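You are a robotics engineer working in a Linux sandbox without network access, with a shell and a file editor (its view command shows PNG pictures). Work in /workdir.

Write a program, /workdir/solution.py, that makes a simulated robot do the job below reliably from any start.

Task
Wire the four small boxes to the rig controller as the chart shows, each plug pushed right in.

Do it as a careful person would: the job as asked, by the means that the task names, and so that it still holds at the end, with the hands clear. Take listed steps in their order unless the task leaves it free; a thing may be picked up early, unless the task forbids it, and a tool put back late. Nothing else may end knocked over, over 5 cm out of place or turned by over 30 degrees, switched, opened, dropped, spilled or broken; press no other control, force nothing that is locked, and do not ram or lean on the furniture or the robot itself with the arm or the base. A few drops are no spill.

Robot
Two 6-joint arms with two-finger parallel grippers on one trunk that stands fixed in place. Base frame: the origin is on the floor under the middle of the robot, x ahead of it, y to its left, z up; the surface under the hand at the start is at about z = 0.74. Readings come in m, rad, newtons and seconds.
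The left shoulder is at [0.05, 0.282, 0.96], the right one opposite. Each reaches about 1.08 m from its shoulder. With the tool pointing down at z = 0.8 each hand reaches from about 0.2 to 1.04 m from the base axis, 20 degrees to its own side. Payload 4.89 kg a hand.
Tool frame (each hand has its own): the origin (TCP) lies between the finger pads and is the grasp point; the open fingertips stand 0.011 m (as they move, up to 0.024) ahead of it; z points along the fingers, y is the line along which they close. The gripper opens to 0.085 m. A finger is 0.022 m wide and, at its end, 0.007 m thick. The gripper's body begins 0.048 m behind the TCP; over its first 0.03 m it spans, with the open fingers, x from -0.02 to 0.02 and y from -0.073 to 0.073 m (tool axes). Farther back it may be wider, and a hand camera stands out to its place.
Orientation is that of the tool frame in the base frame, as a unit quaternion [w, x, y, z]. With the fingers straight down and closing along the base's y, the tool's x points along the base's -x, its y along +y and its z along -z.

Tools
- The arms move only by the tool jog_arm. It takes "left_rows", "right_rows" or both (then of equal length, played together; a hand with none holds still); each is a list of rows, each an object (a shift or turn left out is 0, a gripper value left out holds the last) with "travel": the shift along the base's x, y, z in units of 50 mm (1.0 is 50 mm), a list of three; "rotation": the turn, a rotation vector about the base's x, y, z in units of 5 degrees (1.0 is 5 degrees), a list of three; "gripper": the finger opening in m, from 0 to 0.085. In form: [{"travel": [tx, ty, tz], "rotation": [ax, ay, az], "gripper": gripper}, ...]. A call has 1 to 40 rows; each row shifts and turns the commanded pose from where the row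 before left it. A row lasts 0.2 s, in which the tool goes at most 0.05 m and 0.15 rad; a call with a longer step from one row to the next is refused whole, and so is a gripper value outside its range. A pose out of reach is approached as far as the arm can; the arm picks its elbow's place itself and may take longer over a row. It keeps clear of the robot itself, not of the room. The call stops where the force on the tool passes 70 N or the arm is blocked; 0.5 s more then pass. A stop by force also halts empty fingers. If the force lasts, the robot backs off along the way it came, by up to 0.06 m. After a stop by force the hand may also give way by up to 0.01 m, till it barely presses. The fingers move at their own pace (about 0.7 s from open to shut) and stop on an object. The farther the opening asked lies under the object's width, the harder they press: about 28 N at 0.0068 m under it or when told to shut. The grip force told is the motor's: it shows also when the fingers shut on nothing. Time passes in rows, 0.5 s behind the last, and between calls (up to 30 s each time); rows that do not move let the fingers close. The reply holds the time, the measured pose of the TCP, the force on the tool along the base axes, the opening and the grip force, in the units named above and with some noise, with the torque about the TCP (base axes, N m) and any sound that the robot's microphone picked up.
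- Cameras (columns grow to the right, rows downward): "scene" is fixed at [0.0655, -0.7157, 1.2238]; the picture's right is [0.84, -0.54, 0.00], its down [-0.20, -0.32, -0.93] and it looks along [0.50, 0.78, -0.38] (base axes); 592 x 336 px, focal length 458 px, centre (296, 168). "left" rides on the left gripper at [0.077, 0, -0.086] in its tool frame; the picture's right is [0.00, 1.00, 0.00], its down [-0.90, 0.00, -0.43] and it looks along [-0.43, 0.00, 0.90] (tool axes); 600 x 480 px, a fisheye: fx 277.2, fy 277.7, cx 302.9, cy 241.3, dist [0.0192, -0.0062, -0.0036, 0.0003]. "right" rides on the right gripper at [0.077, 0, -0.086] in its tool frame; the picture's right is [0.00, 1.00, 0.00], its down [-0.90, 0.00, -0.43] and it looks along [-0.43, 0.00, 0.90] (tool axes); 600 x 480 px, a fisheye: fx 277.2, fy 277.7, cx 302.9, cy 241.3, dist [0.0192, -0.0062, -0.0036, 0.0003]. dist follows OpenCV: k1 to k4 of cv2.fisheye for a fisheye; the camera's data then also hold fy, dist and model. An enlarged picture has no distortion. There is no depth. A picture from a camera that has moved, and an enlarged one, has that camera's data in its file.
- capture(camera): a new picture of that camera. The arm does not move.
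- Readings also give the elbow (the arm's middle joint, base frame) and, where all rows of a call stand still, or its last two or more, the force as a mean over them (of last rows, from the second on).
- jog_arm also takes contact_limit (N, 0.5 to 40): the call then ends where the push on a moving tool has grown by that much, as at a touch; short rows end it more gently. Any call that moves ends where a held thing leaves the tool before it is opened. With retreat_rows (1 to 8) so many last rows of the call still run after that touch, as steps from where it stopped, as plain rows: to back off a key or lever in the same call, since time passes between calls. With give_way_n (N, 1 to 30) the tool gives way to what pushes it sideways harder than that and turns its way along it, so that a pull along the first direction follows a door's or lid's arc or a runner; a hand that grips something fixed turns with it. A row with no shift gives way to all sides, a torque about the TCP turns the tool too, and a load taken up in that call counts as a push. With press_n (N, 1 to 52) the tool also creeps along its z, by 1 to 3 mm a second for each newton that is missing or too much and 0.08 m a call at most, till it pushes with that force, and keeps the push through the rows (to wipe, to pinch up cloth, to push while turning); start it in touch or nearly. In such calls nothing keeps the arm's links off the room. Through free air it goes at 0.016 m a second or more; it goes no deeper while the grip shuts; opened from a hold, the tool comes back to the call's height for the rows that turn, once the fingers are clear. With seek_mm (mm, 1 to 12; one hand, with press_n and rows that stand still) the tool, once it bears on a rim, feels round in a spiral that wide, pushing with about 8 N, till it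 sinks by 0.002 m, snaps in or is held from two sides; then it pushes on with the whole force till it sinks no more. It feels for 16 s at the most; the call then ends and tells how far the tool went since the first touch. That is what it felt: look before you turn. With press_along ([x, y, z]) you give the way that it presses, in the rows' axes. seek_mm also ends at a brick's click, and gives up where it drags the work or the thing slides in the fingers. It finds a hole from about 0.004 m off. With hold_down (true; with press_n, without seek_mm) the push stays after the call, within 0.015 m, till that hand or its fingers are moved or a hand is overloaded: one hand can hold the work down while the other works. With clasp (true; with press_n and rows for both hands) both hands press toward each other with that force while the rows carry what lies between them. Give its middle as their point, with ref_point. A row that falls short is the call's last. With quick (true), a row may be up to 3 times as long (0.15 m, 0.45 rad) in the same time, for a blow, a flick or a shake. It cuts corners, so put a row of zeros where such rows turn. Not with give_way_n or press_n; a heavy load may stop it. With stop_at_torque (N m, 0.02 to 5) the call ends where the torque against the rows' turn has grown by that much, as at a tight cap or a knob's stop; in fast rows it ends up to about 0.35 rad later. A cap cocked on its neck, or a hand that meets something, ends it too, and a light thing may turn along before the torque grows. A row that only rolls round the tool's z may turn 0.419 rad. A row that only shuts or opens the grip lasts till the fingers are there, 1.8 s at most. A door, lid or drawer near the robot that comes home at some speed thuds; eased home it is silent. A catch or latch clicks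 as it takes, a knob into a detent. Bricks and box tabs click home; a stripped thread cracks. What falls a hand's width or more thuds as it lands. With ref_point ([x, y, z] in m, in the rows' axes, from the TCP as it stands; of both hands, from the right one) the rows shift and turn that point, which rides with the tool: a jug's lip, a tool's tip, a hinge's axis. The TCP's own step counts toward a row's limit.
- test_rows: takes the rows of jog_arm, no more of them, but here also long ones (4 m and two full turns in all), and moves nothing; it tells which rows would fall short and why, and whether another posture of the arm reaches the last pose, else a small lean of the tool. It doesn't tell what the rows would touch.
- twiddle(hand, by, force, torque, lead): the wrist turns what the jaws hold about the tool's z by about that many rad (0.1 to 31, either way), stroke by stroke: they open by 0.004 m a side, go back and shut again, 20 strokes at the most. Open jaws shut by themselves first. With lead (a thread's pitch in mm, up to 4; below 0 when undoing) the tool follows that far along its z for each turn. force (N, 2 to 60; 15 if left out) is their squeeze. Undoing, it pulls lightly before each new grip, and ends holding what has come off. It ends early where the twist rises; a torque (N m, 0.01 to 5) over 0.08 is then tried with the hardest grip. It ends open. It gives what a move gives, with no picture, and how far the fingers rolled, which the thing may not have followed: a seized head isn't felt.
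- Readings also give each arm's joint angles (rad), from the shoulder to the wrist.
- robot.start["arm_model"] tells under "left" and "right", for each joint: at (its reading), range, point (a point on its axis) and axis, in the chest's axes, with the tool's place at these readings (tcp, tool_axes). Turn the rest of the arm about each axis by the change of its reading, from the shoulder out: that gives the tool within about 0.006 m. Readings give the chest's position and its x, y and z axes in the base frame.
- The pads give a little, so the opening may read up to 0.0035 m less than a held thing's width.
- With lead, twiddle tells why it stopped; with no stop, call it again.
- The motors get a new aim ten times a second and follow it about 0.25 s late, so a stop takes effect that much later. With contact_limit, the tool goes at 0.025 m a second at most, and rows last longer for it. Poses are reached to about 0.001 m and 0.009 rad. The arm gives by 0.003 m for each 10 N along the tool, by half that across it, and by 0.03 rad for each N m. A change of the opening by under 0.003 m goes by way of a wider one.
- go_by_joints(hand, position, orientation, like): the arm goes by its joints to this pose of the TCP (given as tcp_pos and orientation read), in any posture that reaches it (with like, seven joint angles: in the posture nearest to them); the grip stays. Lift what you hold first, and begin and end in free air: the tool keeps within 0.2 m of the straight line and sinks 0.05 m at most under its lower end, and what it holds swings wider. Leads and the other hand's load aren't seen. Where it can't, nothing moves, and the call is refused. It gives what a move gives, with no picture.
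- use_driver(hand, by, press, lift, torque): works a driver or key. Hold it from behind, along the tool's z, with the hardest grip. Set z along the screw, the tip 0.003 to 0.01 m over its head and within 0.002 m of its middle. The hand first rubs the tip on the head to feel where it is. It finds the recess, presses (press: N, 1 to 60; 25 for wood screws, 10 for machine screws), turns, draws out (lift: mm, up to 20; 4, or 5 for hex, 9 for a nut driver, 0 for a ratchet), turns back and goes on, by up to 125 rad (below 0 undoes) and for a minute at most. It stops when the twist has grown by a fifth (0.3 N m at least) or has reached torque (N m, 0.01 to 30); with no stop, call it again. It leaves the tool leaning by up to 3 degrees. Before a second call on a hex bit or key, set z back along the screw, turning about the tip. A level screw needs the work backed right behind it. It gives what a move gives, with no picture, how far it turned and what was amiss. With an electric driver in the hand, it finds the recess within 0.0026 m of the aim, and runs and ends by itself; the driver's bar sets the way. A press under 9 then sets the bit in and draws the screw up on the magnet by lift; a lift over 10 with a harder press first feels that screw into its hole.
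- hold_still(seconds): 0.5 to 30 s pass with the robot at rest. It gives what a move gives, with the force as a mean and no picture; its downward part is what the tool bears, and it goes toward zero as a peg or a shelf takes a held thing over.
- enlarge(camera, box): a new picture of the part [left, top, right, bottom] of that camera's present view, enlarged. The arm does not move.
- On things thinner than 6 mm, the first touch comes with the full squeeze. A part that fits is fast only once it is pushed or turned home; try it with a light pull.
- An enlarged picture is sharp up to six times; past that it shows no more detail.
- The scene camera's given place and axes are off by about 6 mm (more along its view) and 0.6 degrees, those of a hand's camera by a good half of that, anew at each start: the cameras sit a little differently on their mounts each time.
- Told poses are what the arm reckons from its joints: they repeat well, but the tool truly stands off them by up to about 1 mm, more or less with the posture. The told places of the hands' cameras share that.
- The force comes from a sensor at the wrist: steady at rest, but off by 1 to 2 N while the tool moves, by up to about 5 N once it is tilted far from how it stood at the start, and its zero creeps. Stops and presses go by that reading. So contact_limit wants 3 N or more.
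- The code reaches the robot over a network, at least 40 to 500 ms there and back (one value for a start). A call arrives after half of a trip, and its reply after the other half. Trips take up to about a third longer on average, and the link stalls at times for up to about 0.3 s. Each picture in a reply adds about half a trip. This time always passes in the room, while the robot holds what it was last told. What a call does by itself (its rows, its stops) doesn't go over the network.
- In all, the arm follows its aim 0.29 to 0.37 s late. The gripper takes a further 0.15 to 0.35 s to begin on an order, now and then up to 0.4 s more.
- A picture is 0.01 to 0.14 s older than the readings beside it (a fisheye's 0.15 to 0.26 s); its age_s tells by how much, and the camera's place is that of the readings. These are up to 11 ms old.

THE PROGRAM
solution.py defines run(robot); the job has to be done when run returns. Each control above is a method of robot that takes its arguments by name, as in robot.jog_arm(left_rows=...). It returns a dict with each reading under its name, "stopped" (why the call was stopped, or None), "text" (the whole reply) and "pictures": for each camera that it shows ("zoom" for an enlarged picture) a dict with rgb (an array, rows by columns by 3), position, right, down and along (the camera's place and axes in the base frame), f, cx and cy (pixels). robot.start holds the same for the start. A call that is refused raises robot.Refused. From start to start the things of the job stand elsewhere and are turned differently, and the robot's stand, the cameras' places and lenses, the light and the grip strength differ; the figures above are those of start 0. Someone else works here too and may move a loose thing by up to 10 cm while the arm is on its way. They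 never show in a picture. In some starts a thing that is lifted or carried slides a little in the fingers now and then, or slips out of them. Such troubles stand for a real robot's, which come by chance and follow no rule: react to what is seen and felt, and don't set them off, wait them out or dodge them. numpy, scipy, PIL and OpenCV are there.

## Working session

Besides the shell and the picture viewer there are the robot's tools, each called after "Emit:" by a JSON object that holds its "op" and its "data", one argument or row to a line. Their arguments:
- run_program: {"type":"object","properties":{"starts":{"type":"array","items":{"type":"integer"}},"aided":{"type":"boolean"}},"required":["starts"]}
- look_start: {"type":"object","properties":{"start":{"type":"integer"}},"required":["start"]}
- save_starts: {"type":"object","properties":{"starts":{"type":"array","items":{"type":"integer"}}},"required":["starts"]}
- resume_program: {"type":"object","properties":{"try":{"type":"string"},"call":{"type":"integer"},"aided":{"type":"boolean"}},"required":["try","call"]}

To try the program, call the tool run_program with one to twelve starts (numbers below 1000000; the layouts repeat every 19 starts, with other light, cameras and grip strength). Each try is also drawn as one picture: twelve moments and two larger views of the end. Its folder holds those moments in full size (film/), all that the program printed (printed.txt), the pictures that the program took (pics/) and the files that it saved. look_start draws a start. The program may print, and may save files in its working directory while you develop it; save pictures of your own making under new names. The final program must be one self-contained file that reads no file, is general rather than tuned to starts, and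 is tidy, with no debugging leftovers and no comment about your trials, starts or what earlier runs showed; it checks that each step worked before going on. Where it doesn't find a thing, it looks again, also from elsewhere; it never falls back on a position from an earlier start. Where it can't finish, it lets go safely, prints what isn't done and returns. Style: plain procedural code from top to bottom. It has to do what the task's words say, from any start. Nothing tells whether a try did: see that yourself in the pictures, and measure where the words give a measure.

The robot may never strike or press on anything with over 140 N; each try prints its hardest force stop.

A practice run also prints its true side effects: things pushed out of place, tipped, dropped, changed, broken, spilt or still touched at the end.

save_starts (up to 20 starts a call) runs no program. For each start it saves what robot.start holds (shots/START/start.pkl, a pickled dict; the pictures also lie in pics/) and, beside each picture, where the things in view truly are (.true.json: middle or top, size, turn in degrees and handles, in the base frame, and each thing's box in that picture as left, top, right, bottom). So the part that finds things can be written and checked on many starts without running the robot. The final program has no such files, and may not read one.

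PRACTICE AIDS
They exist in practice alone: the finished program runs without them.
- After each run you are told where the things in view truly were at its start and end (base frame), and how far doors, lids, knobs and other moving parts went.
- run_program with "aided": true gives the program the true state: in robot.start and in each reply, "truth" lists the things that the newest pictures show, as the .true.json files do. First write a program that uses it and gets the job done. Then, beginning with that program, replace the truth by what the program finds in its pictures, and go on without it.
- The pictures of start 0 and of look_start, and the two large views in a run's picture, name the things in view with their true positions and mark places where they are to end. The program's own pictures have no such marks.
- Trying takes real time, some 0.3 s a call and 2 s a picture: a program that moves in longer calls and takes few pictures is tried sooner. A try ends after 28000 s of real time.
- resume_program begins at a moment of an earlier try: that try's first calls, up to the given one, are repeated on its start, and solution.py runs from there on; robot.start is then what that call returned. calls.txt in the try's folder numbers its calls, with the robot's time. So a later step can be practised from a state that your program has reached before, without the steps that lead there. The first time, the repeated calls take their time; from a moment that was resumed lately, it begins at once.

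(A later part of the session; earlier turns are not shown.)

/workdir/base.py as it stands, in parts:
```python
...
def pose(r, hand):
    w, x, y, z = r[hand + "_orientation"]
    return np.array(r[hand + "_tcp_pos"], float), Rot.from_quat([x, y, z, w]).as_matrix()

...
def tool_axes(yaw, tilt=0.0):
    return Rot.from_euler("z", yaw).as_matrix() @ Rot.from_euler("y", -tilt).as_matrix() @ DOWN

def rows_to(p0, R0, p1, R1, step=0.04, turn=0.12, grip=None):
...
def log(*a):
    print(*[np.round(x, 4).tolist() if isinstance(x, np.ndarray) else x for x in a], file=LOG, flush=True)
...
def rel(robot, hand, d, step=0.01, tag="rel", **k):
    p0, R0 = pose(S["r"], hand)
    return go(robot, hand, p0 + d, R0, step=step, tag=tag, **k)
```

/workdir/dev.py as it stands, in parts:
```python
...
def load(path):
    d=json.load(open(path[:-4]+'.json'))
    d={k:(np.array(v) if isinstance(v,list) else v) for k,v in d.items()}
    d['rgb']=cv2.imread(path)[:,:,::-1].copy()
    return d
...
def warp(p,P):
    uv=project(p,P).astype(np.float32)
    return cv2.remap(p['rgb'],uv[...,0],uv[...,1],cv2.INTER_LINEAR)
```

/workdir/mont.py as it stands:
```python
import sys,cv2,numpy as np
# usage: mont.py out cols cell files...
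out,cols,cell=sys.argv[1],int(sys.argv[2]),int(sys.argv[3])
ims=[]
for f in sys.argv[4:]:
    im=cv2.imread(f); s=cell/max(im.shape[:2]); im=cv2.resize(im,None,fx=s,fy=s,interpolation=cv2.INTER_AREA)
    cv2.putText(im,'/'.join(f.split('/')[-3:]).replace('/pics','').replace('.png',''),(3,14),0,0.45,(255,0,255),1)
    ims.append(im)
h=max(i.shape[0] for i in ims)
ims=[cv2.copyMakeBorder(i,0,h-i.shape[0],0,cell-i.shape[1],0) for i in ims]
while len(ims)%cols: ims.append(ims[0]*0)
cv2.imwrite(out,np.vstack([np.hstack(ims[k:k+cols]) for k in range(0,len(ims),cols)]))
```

View /workdir/v/a.png

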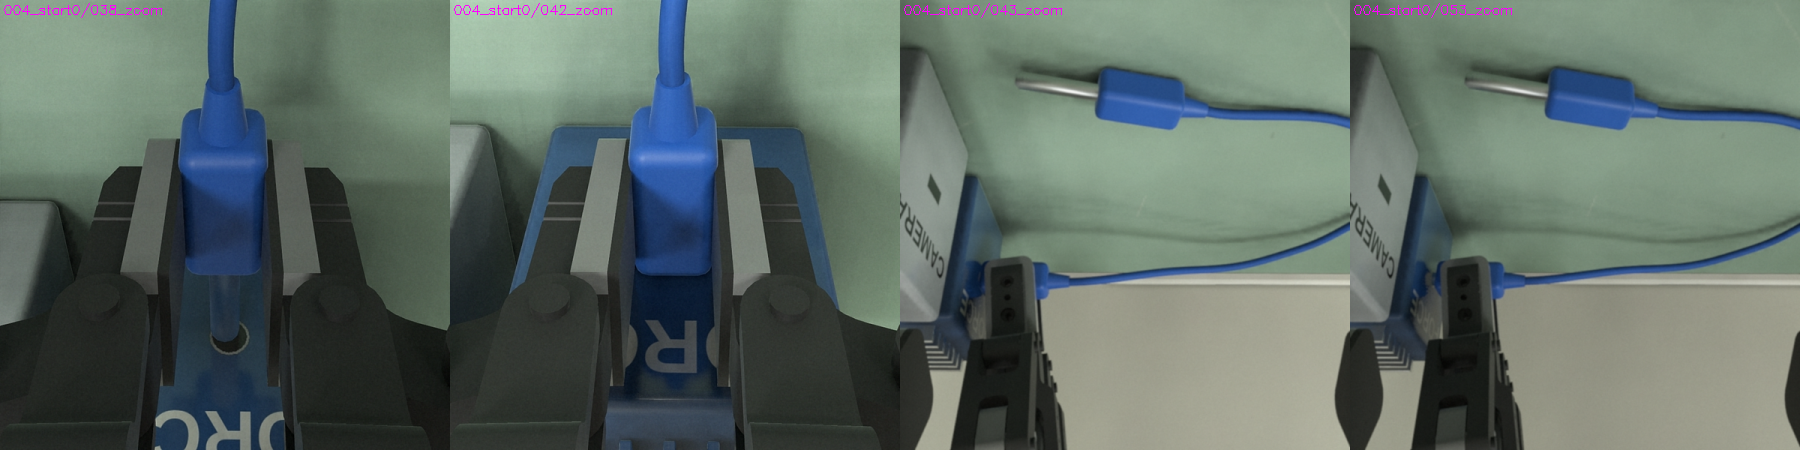

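```bash
cd /workdir; cat base.py > solution.py; cat >> solution.py <<'EOF'

def run(robot):
    r = robot.start
    log(r["left_tcp_pos"], r["left_orientation"], r["right_tcp_pos"], r["right_orientation"], r["chest position"])
    for x, y, z, t in [(0.42, 0.17, 0.98, 0), (0.43, 0.17, 0.88, 20)]:
        rows = {}
        for h, s in (("left", 1), ("right", -1)):
            rows[h + "_rows"] = rows_to(*pose(r, h), [x, s * y + 0.02, z], tool_axes(0, np.radians(t)))
        n = max(len(v) for v in rows.values())
        for v in rows.values():
            v += [{}] * (n - len(v))
        r = robot.jog_arm(**rows)
        robot.capture(camera="left")
        robot.capture(camera="right")
EOF
```

```text
(no output)
```

Emit:
{"op": "run_program", "data": {
  "starts": [1,2,4,5,6,9,11,12,14,15,16,18]
}}

```text
start 1: the program ran to its end; ended at 4 s after 6 calls; force stops 0; side effects: none; picture: runs/005_start1/film.png
truly, at the start (base frame, m): blue lead middle [0.339, 0.259, 0.743]; blue plug middle [0.454, 0.245, 0.747], turned -118.0 degrees; blue plug middle [0.415, 0.171, 0.747], turned -118.0 degrees; white lead middle [0.387, 0.142, 0.743]; white plug middle [0.491, 0.121, 0.746], turned -125.0 degrees; white plug middle [0.444, 0.052, 0.746], turned -125.0 degrees; green lead middle [0.422, -0.091, 0.744]; green plug middle [0.528, -0.084, 0.747], turned -62.0 degrees; green plug middle [0.492, -0.007, 0.747], turned -63.0 degrees; orange lead middle [0.37, -0.179, 0.743]; orange plug middle [0.461, -0.233, 0.746], turned -97.0 degrees; orange plug middle [0.472, -0.148, 0.747], turned -99.0 degrees; sensor leaflet middle [0.717, -0.6, 0.873], turned -90.0 degrees; diffuser ring middle [0.498, -0.4, 0.746], turned -90.0 degrees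; sensor barrel middle [0.498, -0.48, 0.761], turned -90.0 degrees; wiring chart middle [0.835, -0.031, 0.873], turned -82.0 degrees
truly, at the end (base frame, m): blue lead middle [0.339, 0.259, 0.743]; blue plug middle [0.454, 0.245, 0.747], turned -118.0 degrees; blue plug middle [0.415, 0.171, 0.747], turned -118.0 degrees; white lead middle [0.387, 0.142, 0.743]; white plug middle [0.491, 0.121, 0.746], turned -125.0 degrees; white plug middle [0.444, 0.052, 0.746], turned -125.0 degrees; green lead middle [0.422, -0.091, 0.744]; green plug middle [0.528, -0.084, 0.747], turned -62.0 degrees; green plug middle [0.492, -0.007, 0.747], turned -63.0 degrees; orange lead middle [0.37, -0.179, 0.743]; orange plug middle [0.461, -0.233, 0.746], turned -97.0 degrees; orange plug middle [0.472, -0.148, 0.747], turned -99.0 degrees; green light board middle [0.392, -0.402, 0.76], turned -90.0 degrees; diffuser ring middle [0.498, -0.4, 0.746], turned -90.0 degrees; blue light board middle [0.392, -0.45, 0.76], turned -90.0 degrees; sensor barrel middle [0.498, -0.48, 0.761], turned -90.0 degrees

start 2: the program ran to its end; ended at 5 s after 6 calls; force stops 0; side effects: none; picture: runs/005_start2/film.png
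truly, at the start (base frame, m): blue lead middle [0.438, 0.268, 0.743]; blue plug middle [0.526, 0.344, 0.747], turned -70.0 degrees; blue plug middle [0.554, 0.265, 0.747], turned -70.0 degrees; white lead middle [0.423, 0.141, 0.743]; white plug middle [0.515, 0.194, 0.746], turned -84.0 degrees; white plug middle [0.524, 0.11, 0.746], turned -84.0 degrees; green lead middle [0.491, -0.04, 0.743]; green plug middle [0.597, -0.02, 0.747], turned -57.0 degrees; green plug middle [0.551, 0.05, 0.747], turned -57.0 degrees; orange lead middle [0.473, -0.223, 0.743]; orange plug middle [0.579, -0.239, 0.746], turned -75.0 degrees; orange plug middle [0.557, -0.158, 0.746], turned -75.0 degrees; green light board middle [0.442, -0.352, 0.76], turned -90.0 degrees; diffuser ring middle [0.548, -0.35, 0.746], turned -90.0 degrees; blue light board middle [0.442, -0.4, 0.76], turned -90.0 degrees; sensor barrel middle [0.548, -0.43, 0.761], turned -90.0 degrees
truly, at the end (base frame, m): blue lead middle [0.438, 0.268, 0.743]; blue plug middle [0.526, 0.344, 0.747], turned -70.0 degrees; blue plug middle [0.554, 0.265, 0.747], turned -70.0 degrees; white lead middle [0.423, 0.141, 0.743]; white plug middle [0.515, 0.194, 0.746], turned -84.0 degrees; white plug middle [0.524, 0.11, 0.746], turned -84.0 degrees; green lead middle [0.491, -0.04, 0.743]; green plug middle [0.597, -0.02, 0.747], turned -57.0 degrees; green plug middle [0.551, 0.05, 0.747], turned -57.0 degrees; orange lead middle [0.473, -0.223, 0.743]; orange plug middle [0.579, -0.239, 0.746], turned -75.0 degrees; orange plug middle [0.557, -0.158, 0.746], turned -75.0 degrees; green light board middle [0.442, -0.352, 0.76], turned -90.0 degrees; diffuser ring middle [0.548, -0.35, 0.746], turned -90.0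 degrees; blue light board middle [0.442, -0.4, 0.76], turned -90.0 degrees; red light board middle [0.442, -0.448, 0.76], turned -90.0 degrees

start 4: the program ran to its end; ended at 6 s after 6 calls; force stops 0; side effects: none; picture: runs/005_start4/film.png
truly, at the start (base frame, m): blue lead middle [0.271, 0.312, 0.743]; blue plug middle [0.386, 0.302, 0.747], turned -116.0 degrees; blue plug middle [0.349, 0.227, 0.747], turned -116.0 degrees; white lead middle [0.347, 0.072, 0.743]; white plug middle [0.412, 0.156, 0.746], turned -61.0 degrees; white plug middle [0.452, 0.082, 0.746], turned -61.0 degrees; green lead middle [0.377, -0.038, 0.743]; green plug middle [0.483, -0.058, 0.747], turned -78.0 degrees; green plug middle [0.465, 0.024, 0.747], turned -78.0 degrees; orange lead middle [0.378, -0.191, 0.743]; orange plug middle [0.479, -0.225, 0.746], turned -85.0 degrees; orange plug middle [0.472, -0.141, 0.746], turned -85.0 degrees; wiring chart middle [0.777, 0.025, 0.873], turned -99.0 degrees; diffuser ring middle [0.448, -0.35, 0.746], turned -90.0 degrees; door lever middle [0.972, 0.611, 1.021], turned to -0.0 degrees (shut 0.0, open 40.0); sensor barrel middle [0.448, -0.43, 0.761], turned -90.0 degrees
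truly, at the end (base frame, m): blue lead middle [0.271, 0.312, 0.743]; blue plug middle [0.386, 0.302, 0.747], turned -116.0 degrees; blue plug middle [0.349, 0.227, 0.747], turned -116.0 degrees; white lead middle [0.347, 0.072, 0.743]; white plug middle [0.412, 0.156, 0.746], turned -61.0 degrees; white plug middle [0.452, 0.082, 0.746], turned -61.0 degrees; green lead middle [0.377, -0.038, 0.743]; green plug middle [0.483, -0.058, 0.747], turned -78.0 degrees; green plug middle [0.465, 0.024, 0.747], turned -78.0 degrees; orange lead middle [0.378, -0.191, 0.743]; orange plug middle [0.479, -0.225, 0.746], turned -85.0 degrees; orange plug middle [0.472, -0.141, 0.746], turned -85.0 degrees; diffuser ring middle [0.448, -0.35, 0.746], turned -90.0 degrees; green light board middle [0.342, -0.352, 0.76], turned -90.0 degrees; blue light board middle [0.342, -0.4, 0.76], turned -90.0 degrees; sensor barrel middle [0.448, -0.43, 0.761], turned -90.0 degrees
truly, parts that move: door lever turns from 0 (shut) to 40 (open) degrees: -0 at the start, -0 to -0 on the way, -0 at the end

start 5: the program ran to its end; ended at 4 s after 6 calls; force stops 0; side effects: none; picture: runs/005_start5/film.png
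truly, at the start (base frame, m): blue lead middle [0.287, 0.239, 0.743]; blue plug middle [0.353, 0.335, 0.747], turned -56.0 degrees; blue plug middle [0.4, 0.265, 0.747], turned -56.0 degrees; white lead middle [0.31, 0.032, 0.743]; white plug middle [0.404, 0.081, 0.746], turned -86.0 degrees; white plug middle [0.41, -0.003, 0.746], turned -86.0 degrees; green lead middle [0.282, -0.006, 0.744]; green plug middle [0.383, -0.048, 0.747], turned -88.0 degrees; green plug middle [0.379, 0.037, 0.747], turned -90.0 degrees; orange lead middle [0.261, -0.155, 0.743]; orange plug middle [0.366, -0.178, 0.746], turned -79.0 degrees; orange plug middle [0.35, -0.096, 0.746], turned -79.0 degrees; wiring chart middle [0.723, 0.074, 0.873], turned -85.0 degrees; diffuser ring middle [0.398, -0.35, 0.746], turned -90.0 degrees; sensor barrel middle [0.398, -0.43, 0.761], turned -90.0 degrees; green light board middle [0.292, -0.352, 0.76], turned -90.0 degrees
truly, at the end (base frame, m): blue lead middle [0.287, 0.239, 0.743]; blue plug middle [0.353, 0.335, 0.747], turned -56.0 degrees; blue plug middle [0.4, 0.265, 0.747], turned -56.0 degrees; white lead middle [0.31, 0.032, 0.743]; white plug middle [0.404, 0.081, 0.746], turned -86.0 degrees; white plug middle [0.41, -0.003, 0.746], turned -86.0 degrees; green lead middle [0.282, -0.006, 0.744]; green plug middle [0.383, -0.048, 0.747], turned -88.0 degrees; green plug middle [0.379, 0.037, 0.747], turned -90.0 degrees; orange lead middle [0.261, -0.155, 0.743]; orange plug middle [0.366, -0.178, 0.746], turned -79.0 degrees; orange plug middle [0.35, -0.096, 0.746], turned -79.0 degrees; diffuser ring middle [0.398, -0.35, 0.746], turned -90.0 degrees; green light board middle [0.292, -0.352, 0.76], turned -90.0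 degrees; sensor barrel middle [0.398, -0.43, 0.761], turned -90.0 degrees; wiring chart middle [0.723, 0.074, 0.873], turned -85.0 degrees

start 6: the program ran to its end; ended at 4 s after 6 calls; force stops 0; side effects: none; picture: runs/005_start6/film.png
truly, at the start (base frame, m): blue lead middle [0.299, 0.297, 0.743]; blue plug middle [0.396, 0.36, 0.747], turned -78.0 degrees; blue plug middle [0.414, 0.278, 0.747], turned -78.0 degrees; white lead middle [0.325, 0.18, 0.743]; white plug middle [0.43, 0.163, 0.746], turned -123.0 degrees; white plug middle [0.385, 0.092, 0.746], turned -123.0 degrees; green lead middle [0.262, -0.046, 0.743]; green plug middle [0.367, -0.066, 0.747], turned -78.0 degrees; green plug middle [0.35, 0.016, 0.747], turned -78.0 degrees; orange lead middle [0.299, -0.182, 0.743]; orange plug middle [0.4, -0.216, 0.746], turned -85.0 degrees; orange plug middle [0.393, -0.132, 0.746], turned -85.0 degrees; wiring chart middle [0.767, 0.108, 0.873], turned -93.0 degrees; door lever middle [0.922, 0.611, 1.021], turned to -0.0 degrees (shut 0.0, open 40.0); diffuser ring middle [0.398, -0.35, 0.746], turned -90.0 degrees
truly, at the end (base frame, m): blue lead middle [0.299, 0.297, 0.743]; blue plug middle [0.396, 0.36, 0.747], turned -78.0 degrees; blue plug middle [0.414, 0.278, 0.747], turned -78.0 degrees; white lead middle [0.325, 0.18, 0.743]; white plug middle [0.43, 0.163, 0.746], turned -123.0 degrees; white plug middle [0.385, 0.092, 0.746], turned -123.0 degrees; green lead middle [0.262, -0.046, 0.743]; green plug middle [0.367, -0.066, 0.747], turned -78.0 degrees; green plug middle [0.35, 0.016, 0.747], turned -78.0 degrees; orange lead middle [0.299, -0.182, 0.743]; orange plug middle [0.4, -0.216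, 0.746], turned -85.0 degrees; orange plug middle [0.393, -0.132, 0.746], turned -85.0 degrees; diffuser ring middle [0.398, -0.35, 0.746], turned -90.0 degrees; green light board middle [0.292, -0.352, 0.76], turned -90.0 degrees; sensor barrel middle [0.398, -0.43, 0.761], turned -90.0 degrees; wiring chart middle [0.767, 0.108, 0.873], turned -93.0 degrees
truly, parts that move: door lever turns from 0 (shut) to 40 (open) degrees: -0 at the start, -0 to -0 on the way, -0 at the end

start 9: the program ran to its end; ended at 4 s after 6 calls; force stops 0; side effects: none; picture: runs/005_start9/film.png
truly, at the start (base frame, m): blue lead middle [0.423, 0.249, 0.744]; blue plug middle [0.489, 0.345, 0.747], turned -55.0 degrees; blue plug middle [0.535, 0.273, 0.747], turned -56.0 degrees; white lead middle [0.475, 0.2, 0.743]; white plug middle [0.58, 0.214, 0.746], turned -106.0 degrees; white plug middle [0.557, 0.134, 0.746], turned -106.0 degrees; green lead middle [0.411, 0.067, 0.743]; green plug middle [0.478, -0.017, 0.747], turned -118.0 degrees; green plug middle [0.518, 0.057, 0.747], turned -118.0 degrees; orange lead middle [0.43, -0.097, 0.743]; orange plug middle [0.498, -0.179, 0.746], turned -117.0 degrees; orange plug middle [0.536, -0.104, 0.746], turned -117.0 degrees; diffuser ring middle [0.548, -0.35, 0.746], turned -90.0 degrees; green light board middle [0.442, -0.352, 0.76], turned -90.0 degrees; sensor barrel middle [0.548, -0.43, 0.761], turned -90.0 degrees; blue light board middle [0.442, -0.4, 0.76], turned -90.0 degrees
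truly, at the end (base frame, m): blue lead middle [0.423, 0.249, 0.744]; blue plug middle [0.489, 0.345, 0.747], turned -55.0 degrees; blue plug middle [0.535, 0.273, 0.747], turned -56.0 degrees; white lead middle [0.475, 0.2, 0.743]; white plug middle [0.58, 0.214, 0.746], turned -106.0 degrees; white plug middle [0.557, 0.134, 0.746], turned -106.0 degrees; green lead middle [0.411, 0.067, 0.743]; green plug middle [0.478, -0.017, 0.747], turned -118.0 degrees; green plug middle [0.518, 0.057, 0.747], turned -118.0 degrees; orange lead middle [0.43, -0.097, 0.743]; orange plug middle [0.498, -0.179, 0.746], turned -117.0 degrees; orange plug middle [0.536, -0.104, 0.746], turned -117.0 degrees; green light board middle [0.442, -0.352, 0.76], turned -90.0 degrees; diffuser ring middle [0.548, -0.35, 0.746], turned -90.0 degrees; blue light board middle [0.442, -0.4, 0.76], turned -90.0 degrees; red light board middle [0.442, -0.448, 0.76], turned -90.0 degrees

start 11: the program ran to its end; ended at 4 s after 6 calls; force stops 0; side effects: none; picture: runs/005_start11/film.png
truly, at the start (base frame, m): blue lead middle [0.356, 0.15, 0.743]; blue plug middle [0.472, 0.157, 0.747], turned -108.0 degrees; blue plug middle [0.446, 0.077, 0.747], turned -108.0 degrees; white lead middle [0.308, 0.001, 0.743]; white plug middle [0.413, 0.015, 0.746], turned -105.0 degrees; white plug middle [0.391, -0.066, 0.746], turned -105.0 degrees; green lead middle [0.312, -0.136, 0.743]; green plug middle [0.396, -0.204, 0.747], turned -106.0 degrees; green plug middle [0.419, -0.123, 0.747], turned -106.0 degrees; orange lead middle [0.299, -0.363, 0.743]; orange plug middle [0.403, -0.338, 0.746], turned -53.0 degrees; orange plug middle [0.353, -0.271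, 0.746], turned -53.0 degrees; sensor leaflet middle [0.667, -0.7, 0.873], turned -90.0 degrees; diffuser ring middle [0.448, -0.5, 0.746], turned -90.0 degrees; sensor barrel middle [0.448, -0.58, 0.761], turned -90.0 degrees; green light board middle [0.342, -0.502, 0.76], turned -90.0 degrees
truly, at the end (base frame, m): blue lead middle [0.356, 0.15, 0.743]; blue plug middle [0.472, 0.157, 0.747], turned -108.0 degrees; blue plug middle [0.446, 0.077, 0.747], turned -108.0 degrees; white lead middle [0.308, 0.001, 0.743]; white plug middle [0.413, 0.015, 0.746], turned -105.0 degrees; white plug middle [0.391, -0.066, 0.746], turned -105.0 degrees; green lead middle [0.312, -0.136, 0.743]; green plug middle [0.396, -0.204, 0.747], turned -106.0 degrees; green plug middle [0.419, -0.123, 0.747], turned -106.0 degrees; orange lead middle [0.299, -0.363, 0.743]; orange plug middle [0.403, -0.338, 0.746], turned -53.0 degrees; orange plug middle [0.353, -0.271, 0.746], turned -53.0 degrees; diffuser ring middle [0.448, -0.5, 0.746], turned -90.0 degrees; green light board middle [0.342, -0.502, 0.76], turned -90.0 degrees; wiring chart middle [0.83, -0.124, 0.873], turned -91.0 degrees; blue light board middle [0.342, -0.55, 0.76], turned -90.0 degrees

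start 12: the program ran to its end; ended at 7 s after 6 calls; force stops 0; side effects: none; picture: runs/005_start12/film.png
truly, at the start (base frame, m): blue lead middle [0.297, 0.234, 0.742]; blue plug middle [0.399, 0.289, 0.747], turned -83.0 degrees; blue plug middle [0.41, 0.205, 0.748], turned -83.0 degrees; white lead middle [0.409, 0.208, 0.743]; white plug middle [0.506, 0.27, 0.746], turned -99.0 degrees; white plug middle [0.494, 0.187, 0.746], turned -99.0 degrees; green lead middle [0.397, 0.043, 0.743]; green plug middle [0.496, 0.0, 0.747], turned -90.0 degrees; green plug middle [0.496, 0.084, 0.747], turned -91.0 degrees; orange lead middle [0.359, -0.026, 0.744]; orange plug middle [0.465, -0.039, 0.746], turned -73.0 degrees; orange plug middle [0.441, 0.042, 0.747], turned -74.0 degrees; wiring chart middle [0.809, 0.174, 0.873], turned -89.0 degrees; diffuser ring middle [0.498, -0.3, 0.746], turned -90.0 degrees; green light board middle [0.392, -0.302, 0.76], turned -90.0 degrees
truly, at the end (base frame, m): blue lead middle [0.297, 0.234, 0.742]; blue plug middle [0.399, 0.289, 0.747], turned -83.0 degrees; blue plug middle [0.41, 0.205, 0.748], turned -83.0 degrees; white lead middle [0.409, 0.208, 0.743]; white plug middle [0.506, 0.27, 0.746], turned -99.0 degrees; white plug middle [0.494, 0.187, 0.746], turned -99.0 degrees; green lead middle [0.397, 0.043, 0.743]; green plug middle [0.496, 0.0, 0.747], turned -90.0 degrees; green plug middle [0.496, 0.084, 0.747], turned -91.0 degrees; orange lead middle [0.359, -0.026, 0.744]; orange plug middle [0.465, -0.039, 0.746], turned -73.0 degrees; orange plug middle [0.441, 0.042, 0.747], turned -74.0 degrees; green light board middle [0.392, -0.302, 0.76], turned -90.0 degrees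; diffuser ring middle [0.498, -0.3, 0.746], turned -90.0 degrees; blue light board middle [0.392, -0.35, 0.76], turned -90.0 degrees; sensor barrel middle [0.498, -0.38, 0.761], turned -90.0 degrees

start 14: the program ran to its end; ended at 4 s after 6 calls; force stops 0; side effects: none; picture: runs/005_start14/film.png
truly, at the start (base frame, m): blue lead middle [0.369, 0.192, 0.743]; blue plug middle [0.48, 0.225, 0.747], turned -94.0 degrees; blue plug middle [0.474, 0.142, 0.747], turned -94.0 degrees; white lead middle [0.421, -0.01, 0.743]; white plug middle [0.503, 0.057, 0.746], turned -73.0 degrees; white plug middle [0.527, -0.023, 0.746], turned -75.0 degrees; green lead middle [0.438, -0.121, 0.744]; green plug middle [0.541, -0.151, 0.747], turned -83.0 degrees; green plug middle [0.533, -0.067, 0.747], turned -85.0 degrees; orange lead middle [0.46, -0.166, 0.743]; orange plug middle [0.564, -0.189, 0.746], turned -78.0 degrees; orange plug middle [0.549, -0.106, 0.746], turned -79.0 degrees; diffuser ring middle [0.548, -0.45, 0.746], turned -90.0 degrees; green light board middle [0.443, -0.452, 0.76], turned -90.0 degrees; sensor barrel middle [0.548, -0.53, 0.761], turned -90.0 degrees; blue light board middle [0.443, -0.5, 0.76], turned -90.0 degrees
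truly, at the end (base frame, m): blue lead middle [0.369, 0.192, 0.743]; blue plug middle [0.48, 0.225, 0.747], turned -94.0 degrees; blue plug middle [0.474, 0.142, 0.747], turned -94.0 degrees; white lead middle [0.421, -0.01, 0.743]; white plug middle [0.503, 0.057, 0.746], turned -73.0 degrees; white plug middle [0.527, -0.023, 0.746], turned -75.0 degrees; green lead middle [0.438, -0.121, 0.744]; green plug middle [0.541, -0.151, 0.747], turned -83.0 degrees; green plug middle [0.533, -0.067, 0.747], turned -85.0 degrees; orange lead middle [0.46, -0.166, 0.743]; orange plug middle [0.564, -0.189, 0.746], turned -78.0 degrees; orange plug middle [0.549, -0.106, 0.746], turned -79.0 degrees; green light board middle [0.443, -0.452, 0.76], turned -90.0 degrees; diffuser ring middle [0.548, -0.45, 0.746], turned -90.0 degrees; blue light board middle [0.443, -0.5, 0.76], turned -90.0 degrees; sensor barrel middle [0.548, -0.53, 0.761], turned -90.0 degrees

start 15: the program ran to its end; ended at 5 s after 6 calls; force stops 0; side effects: none; picture: runs/005_start15/film.png
truly, at the start (base frame, m): blue lead middle [0.304, 0.14, 0.744]; blue plug middle [0.412, 0.18, 0.747], turned -93.0 degrees; blue plug middle [0.411, 0.094, 0.747], turned -91.0 degrees; white lead middle [0.36, 0.198, 0.743]; white plug middle [0.465, 0.216, 0.746], turned -103.0 degrees; white plug middle [0.445, 0.134, 0.746], turned -103.0 degrees; green lead middle [0.363, -0.036, 0.743]; green plug middle [0.455, -0.092, 0.747], turned -98.0 degrees; green plug middle [0.468, -0.009, 0.747], turned -98.0 degrees; orange lead middle [0.262, -0.088, 0.743]; orange plug middle [0.347, -0.153, 0.746], turned -104.0 degrees; orange plug middle [0.368, -0.071, 0.747],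 turned -105.0 degrees; wiring chart middle [0.764, 0.005, 0.873], turned -96.0 degrees; sensor leaflet middle [0.667, -0.6, 0.873], turned -90.0 degrees; diffuser ring middle [0.448, -0.4, 0.746], turned -90.0 degrees; sensor barrel middle [0.448, -0.48, 0.761], turned -90.0 degrees
truly, at the end (base frame, m): blue lead middle [0.304, 0.14, 0.744]; blue plug middle [0.412, 0.18, 0.747], turned -93.0 degrees; blue plug middle [0.411, 0.094, 0.747], turned -91.0 degrees; white lead middle [0.36, 0.198, 0.743]; white plug middle [0.465, 0.216, 0.746], turned -103.0 degrees; white plug middle [0.445, 0.134, 0.746], turned -103.0 degrees; green lead middle [0.363, -0.036, 0.743]; green plug middle [0.455, -0.092, 0.747], turned -98.0 degrees; green plug middle [0.468, -0.009, 0.747], turned -98.0 degrees; orange lead middle [0.262, -0.088, 0.743]; orange plug middle [0.347, -0.153, 0.746], turned -104.0 degrees; orange plug middle [0.368, -0.071, 0.747], turned -105.0 degrees; diffuser ring middle [0.448, -0.4, 0.746], turned -90.0 degrees; green light board middle [0.343, -0.402, 0.76], turned -90.0 degrees; sensor barrel middle [0.448, -0.48, 0.761], turned -90.0 degrees; wiring chart middle [0.764, 0.005, 0.873], turned -96.0 degrees

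start 16: the program ran to its end; ended at 4 s after 6 calls; force stops 0; side effects: none; picture: runs/005_start16/film.png
truly, at the start (base frame, m): blue lead middle [0.237, 0.165, 0.741]; blue plug middle [0.34, 0.217, 0.747], turned -84.0 degrees; blue plug middle [0.349, 0.133, 0.748], turned -84.0 degrees; white lead middle [0.352, 0.147, 0.743]; white plug middle [0.454, 0.202, 0.746], turned -101.0 degrees; white plug middle [0.438, 0.12, 0.746], turned -101.0 degrees; green lead middle [0.377, -0.099, 0.743]; green plug middle [0.48, -0.129, 0.747], turned -83.0 degrees; green plug middle [0.47, -0.045, 0.747], turned -83.0 degrees; orange lead middle [0.253, -0.079, 0.742]; orange plug middle [0.359, -0.094, 0.747], turned -75.0 degrees; orange plug middle [0.337, -0.013, 0.746], turned -75.0 degrees; wiring chart middle [0.8, 0.019, 0.873], turned -86.0 degrees; diffuser ring middle [0.448, -0.35, 0.746], turned -90.0 degrees
truly, at the end (base frame, m): blue lead middle [0.237, 0.165, 0.741]; blue plug middle [0.34, 0.217, 0.747], turned -84.0 degrees; blue plug middle [0.349, 0.133, 0.748], turned -84.0 degrees; white lead middle [0.352, 0.147, 0.743]; white plug middle [0.454, 0.202, 0.746], turned -101.0 degrees; white plug middle [0.438, 0.12, 0.746], turned -101.0 degrees; green lead middle [0.377, -0.099, 0.743]; green plug middle [0.48, -0.129, 0.747], turned -83.0 degrees; green plug middle [0.47, -0.045, 0.747], turned -83.0 degrees; orange lead middle [0.253, -0.079, 0.742]; orange plug middle [0.359, -0.094, 0.747], turned -75.0 degrees; orange plug middle [0.337, -0.013, 0.746], turned -75.0 degrees; diffuser ring middle [0.448, -0.35, 0.746], turned -90.0 degrees; green light board middle [0.342, -0.352, 0.76], turned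 -90.0 degrees; blue light board middle [0.342, -0.4, 0.76], turned -90.0 degrees; sensor barrel middle [0.448, -0.43, 0.761], turned -90.0 degrees

start 18: the program ran to its end; ended at 4 s after 6 calls; force stops 0; side effects: none; picture: runs/005_start18/film.png
truly, at the start (base frame, m): blue lead middle [0.416, 0.256, 0.743]; blue plug middle [0.525, 0.295, 0.747], turned -92.0 degrees; blue plug middle [0.522, 0.211, 0.747], turned -92.0 degrees; white lead middle [0.36, 0.105, 0.743]; white plug middle [0.459, 0.144, 0.746], turned -92.0 degrees; white plug middle [0.456, 0.06, 0.746], turned -92.0 degrees; green lead middle [0.442, 0.04, 0.745]; green plug middle [0.501, 0.011, 0.747], turned -120.0 degrees; green plug middle [0.542, 0.084, 0.747], turned -120.0 degrees; orange lead middle [0.382, -0.215, 0.743]; orange plug middle [0.467, -0.279, 0.746], turned -104.0 degrees; orange plug middle [0.487, -0.198, 0.746], turned -104.0 degrees; wiring chart middle [0.861, -0.088, 0.873], turned -90.0 degrees; diffuser ring middle [0.498, -0.4, 0.746], turned -90.0 degrees; sensor barrel middle [0.498, -0.48, 0.761], turned -90.0 degrees; green light board middle [0.392, -0.402, 0.76], turned -90.0 degrees
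truly, at the end (base frame, m): blue lead middle [0.416, 0.256, 0.743]; blue plug middle [0.525, 0.295, 0.747], turned -92.0 degrees; blue plug middle [0.522, 0.211, 0.747], turned -92.0 degrees; white lead middle [0.36, 0.105, 0.743]; white plug middle [0.459, 0.144, 0.746], turned -92.0 degrees; white plug middle [0.456, 0.06, 0.746], turned -92.0 degrees; green lead middle [0.442, 0.04, 0.745]; green plug middle [0.501, 0.011, 0.747], turned -120.0 degrees; green plug middle [0.542, 0.084, 0.747], turned -120.0 degrees; orange lead middle [0.382, -0.215, 0.743]; orange plug middle [0.467, -0.279, 0.746], turned -104.0 degrees; orange plug middle [0.487, -0.198, 0.746], turned -104.0 degrees; green light board middle [0.392, -0.402, 0.76], turned -90.0 degrees; diffuser ring middle [0.498, -0.4, 0.746], turned -90.0 degrees; blue light board middle [0.392, -0.45, 0.76], turned -90.0 degrees; sensor barrel middle [0.498, -0.48, 0.761], turned -90.0 degrees
```

```bash
cd /workdir; ls runs; cat runs/*/log.txt | grep '^\[0'
```

```text
002_start0
003_start0
004_start0
005_start1
005_start11
005_start12
005_start14
005_start15
005_start16
005_start18
005_start2
005_start4
005_start5
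005_start6
005_start9
[0.6233, 0.3439, 1.0746] [0.0, 0.0, 1.0, 0.0] [0.6977, -0.3366, 1.0541] [0.0, 0.0, 1.0, 0.0] [0.0001, 0.0001, 0.9599]
[0.5437, 0.1352, 1.0752] [0.0, 0.0, 1.0, 0.0] [0.6185, -0.4371, 1.0673] [0.0, 0.0, 1.0, 0.0] [0.0001, 0.0, 0.9601]
[0.6456, 0.4129, 1.0902] [0.0, 0.0, 1.0, 0.0] [0.5536, -0.0904, 1.1116] [0.0, 0.0, 1.0, 0.0] [0.0001, -0.0001, 0.9601]
[0.541, 0.1485, 1.0689] [0.0, -0.001, 1.0, 0.0] [0.5749, -0.348, 1.0477] [0.0, 0.0, 1.0, -0.001] [0.0001, -0.0, 0.96]
[0.6169, 0.2356, 1.047] [0.0, 0.0, 1.0, 0.0] [0.6681, -0.3041, 1.0696] [0.0, -0.002, 1.0, -0.001] [0.0001, -0.0001, 0.9601]
[0.5398, 0.2875, 1.122] [0.001, -0.001, 1.0, 0.0] [0.5527, -0.0932, 1.0636] [0.0, 0.0, 1.0, 0.0] [0.0, -0.0001, 0.96]
[0.512, 0.2277, 1.1104] [0.0, 0.0, 1.0, 0.0] [0.603, -0.2282, 1.0944] [-0.001, 0.0, 1.0, 0.001] [-0.0, -0.0, 0.9599]
[0.5941, 0.3547, 1.0552] [0.001, 0.0, 1.0, 0.0] [0.5287, -0.1858, 1.1161] [0.0, 0.0, 1.0, 0.0] [-0.0, -0.0, 0.9601]
[0.6364, 0.4068, 1.0655] [0.0, 0.0, 1.0, 0.0] [0.618, -0.1382, 1.0312] [0.0, 0.0, 1.0, 0.0] [0.0001, 0.0001, 0.9601]
[0.4858, 0.2796, 1.1195] [0.0, 0.0, 1.0, 0.0] [0.543, -0.1361, 1.0575] [0.0, 0.0, 1.0, 0.0] [0.0001, 0.0, 0.9601]
[0.6277, 0.3828, 1.044] [0.0, 0.0, 1.0, 0.0] [0.5544, -0.0846, 1.0451] [0.0, 0.0, 1.0, 0.0] [-0.0001, -0.0001, 0.9601]
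[0.5443, 0.2956, 1.0515] [0.0, 0.0, 1.0, 0.0] [0.5758, -0.2192, 1.0202] [0.0, 0.0, 1.0, 0.0] [-0.0001, -0.0001, 0.96]
```

```bash
cd /workdir; ls runs/005_start1/pics/*.png; python3 -c "
from dev import *
out=[]
for s in [1,5,9,11,12,14,15,16,18]:
    fs=sorted(glob.glob(f'runs/005_start{s}/pics/*.png'))[3:]
    L,R=load(fs[0]),load(fs[1])
    yy,xx=np.meshgrid(np.arange(0.48,-0.42,-0.0015),np.arange(0.75,0.17,-0.0015))
    P=np.stack([xx,yy,xx*0+0.747],-1)
    a=np.where((yy>0.02)[...,None],warp(L,P),warp(R,P)).copy()
    cv2.putText(a,str(s),(5,20),0,0.7,(255,0,255),2)
    out.append(a)
cv2.imwrite('v/a.png',np.vstack([np.hstack(out[k:k+3]) for k in (0,3,6)])[:,:,::-1])
"
```

```text
runs/005_start1/pics/000_left.png
runs/005_start1/pics/000_right.png
runs/005_start1/pics/000_scene.png
runs/005_start1/pics/002_left.png
runs/005_start1/pics/003_right.png
runs/005_start1/pics/005_left.png
runs/005_start1/pics/006_right.png
```

View /workdir/v/a.png

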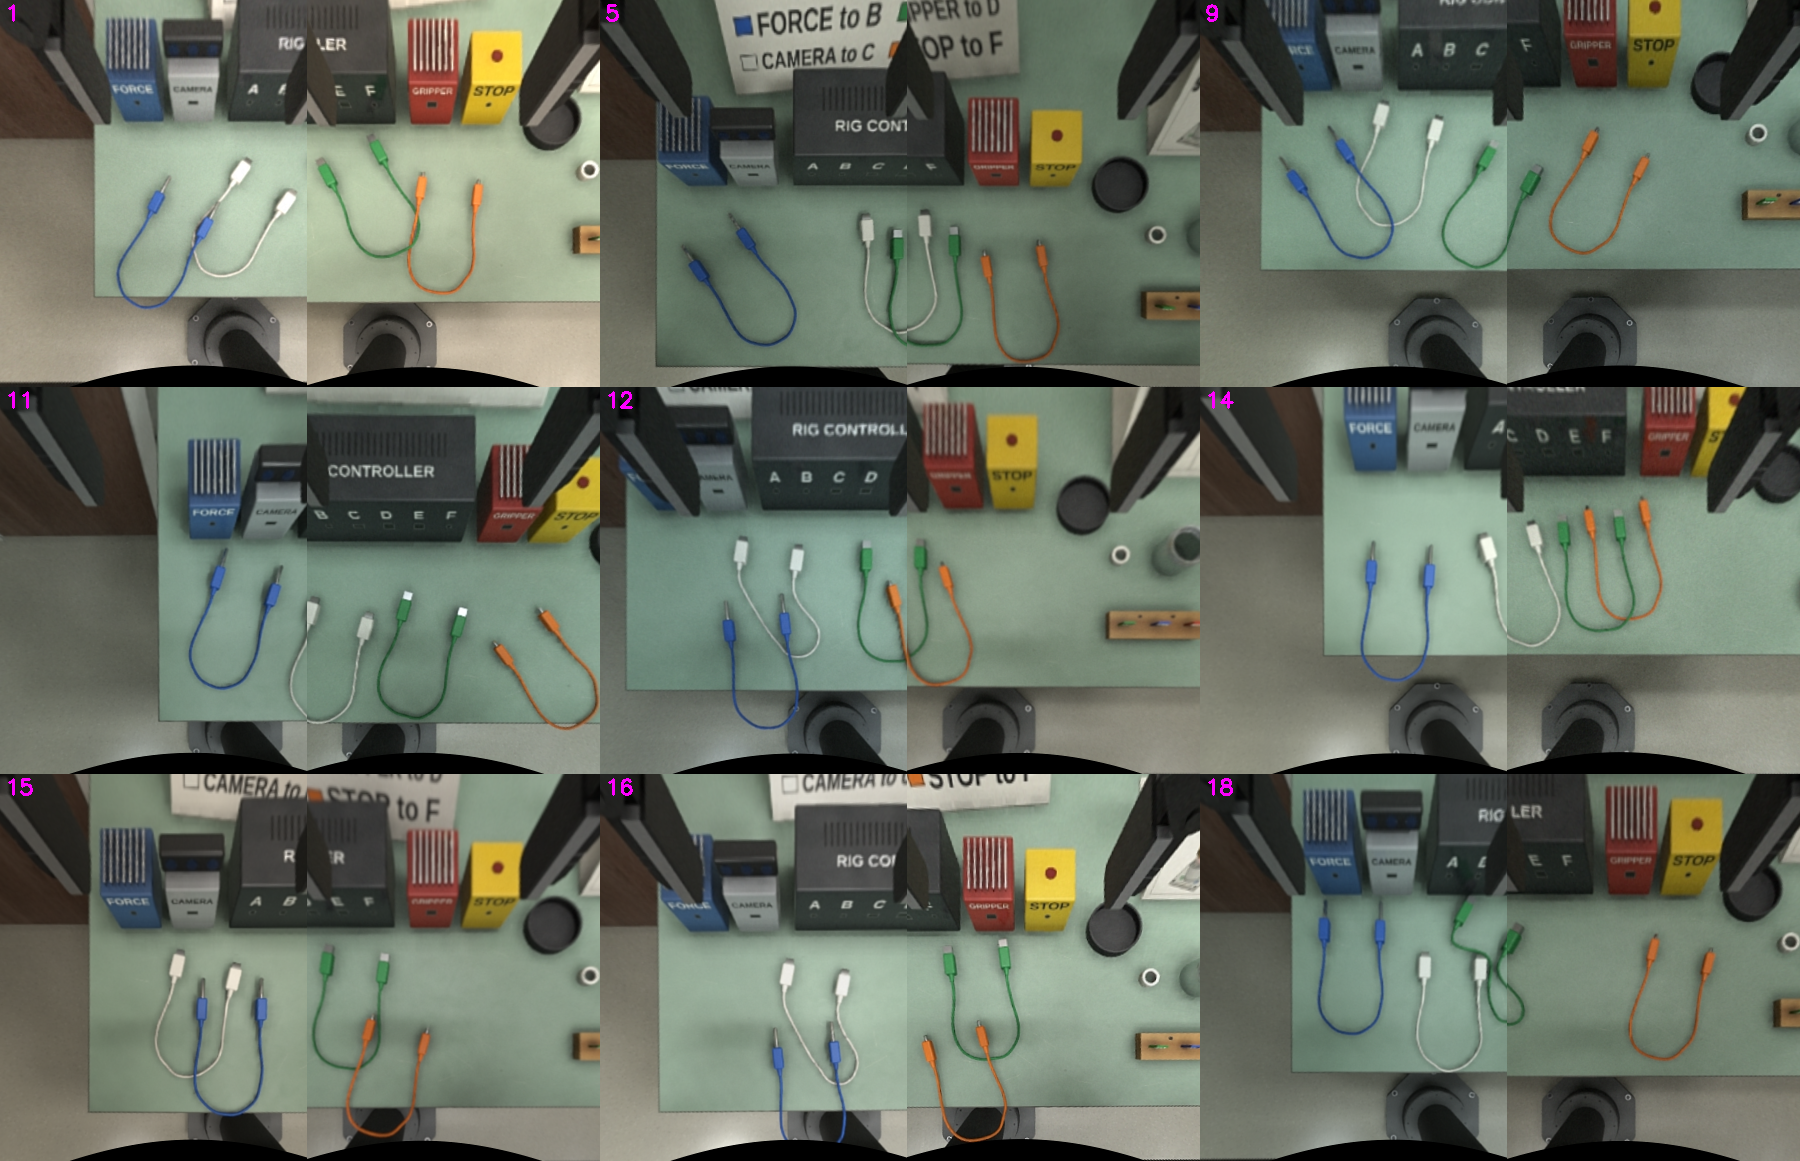

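```bash
cd /workdir
python3 -c "
from dev import *
Z=[load(f) for f in sorted(glob.glob('runs/002_start0/pics/*zoom.png'))]
out=[]
for i,y in [(0,0.2686),(1,0.1914),(2,0.0736),(2,0.0336),(3,-0.0065),(4,-0.0868),(4,-0.1647)]:
    yy,zz=np.meshgrid(y+np.arange(0.012,-0.012,-0.0001)[:240],0.781+np.arange(0.012,-0.012,-0.0001)[:240])
    a=warp(Z[i],np.stack([yy*0+0.5238,yy,zz],-1)); g=a.astype(float).mean(2)
    h=g[115:125].mean(0); v=g[:,115:125].mean(1)
    def pk(h):
        d=h-np.minimum(np.roll(h,5),np.roll(h,-5))*0-0.5*(np.roll(h,4)+np.roll(h,-4)); return (np.argmax(d[125:215])+125-np.argmax(d[25:115])-25)/10
    print(y,pk(h),pk(v)); out.append(a)
row1=np.hstack(out)
Z=[load(f) for f in sorted(glob.glob('runs/003_start0/pics/*zoom.png'))]
out=[]
for z,c,yaw,h in zip(Z,[[0.403, 0.03],[0.49, 0.023],[0.473, -0.154],[0.393, 0.248]],[-2,-4,-33,38],[.012,.014,.013,.015]):
    yaw=np.radians(yaw); d=np.array([np.cos(yaw),np.sin(yaw),0]); n=np.array([-d[1],d[0],0])
    ss,tt=np.meshgrid(np.arange(-420,420)*1e-4,np.arange(-140,140)*1e-4)
    a=warp(z,np.array(c+[0.741+h/2])+ss[...,None]*d-tt[...,None]*n).copy()
    for k in range(20,840,50): a[:8 if (k-20)%100 else 20,k]=255
    for k in range(40,280,50): a[k,:10]=255
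    out.append(a)
cv2.imwrite('v/a.png',np.vstack([row1,np.hstack(out[:2]),np.hstack(out[2:])])[:,:,::-1])
"
```

```text
0.2686 8.0 8.1
0.1914 13.7 6.3
0.0736 8.2 8.0
0.0336 13.9 6.3
-0.0065 13.6 9.7
-0.0868 7.2 7.2
-0.1647 13.6 9.7
```

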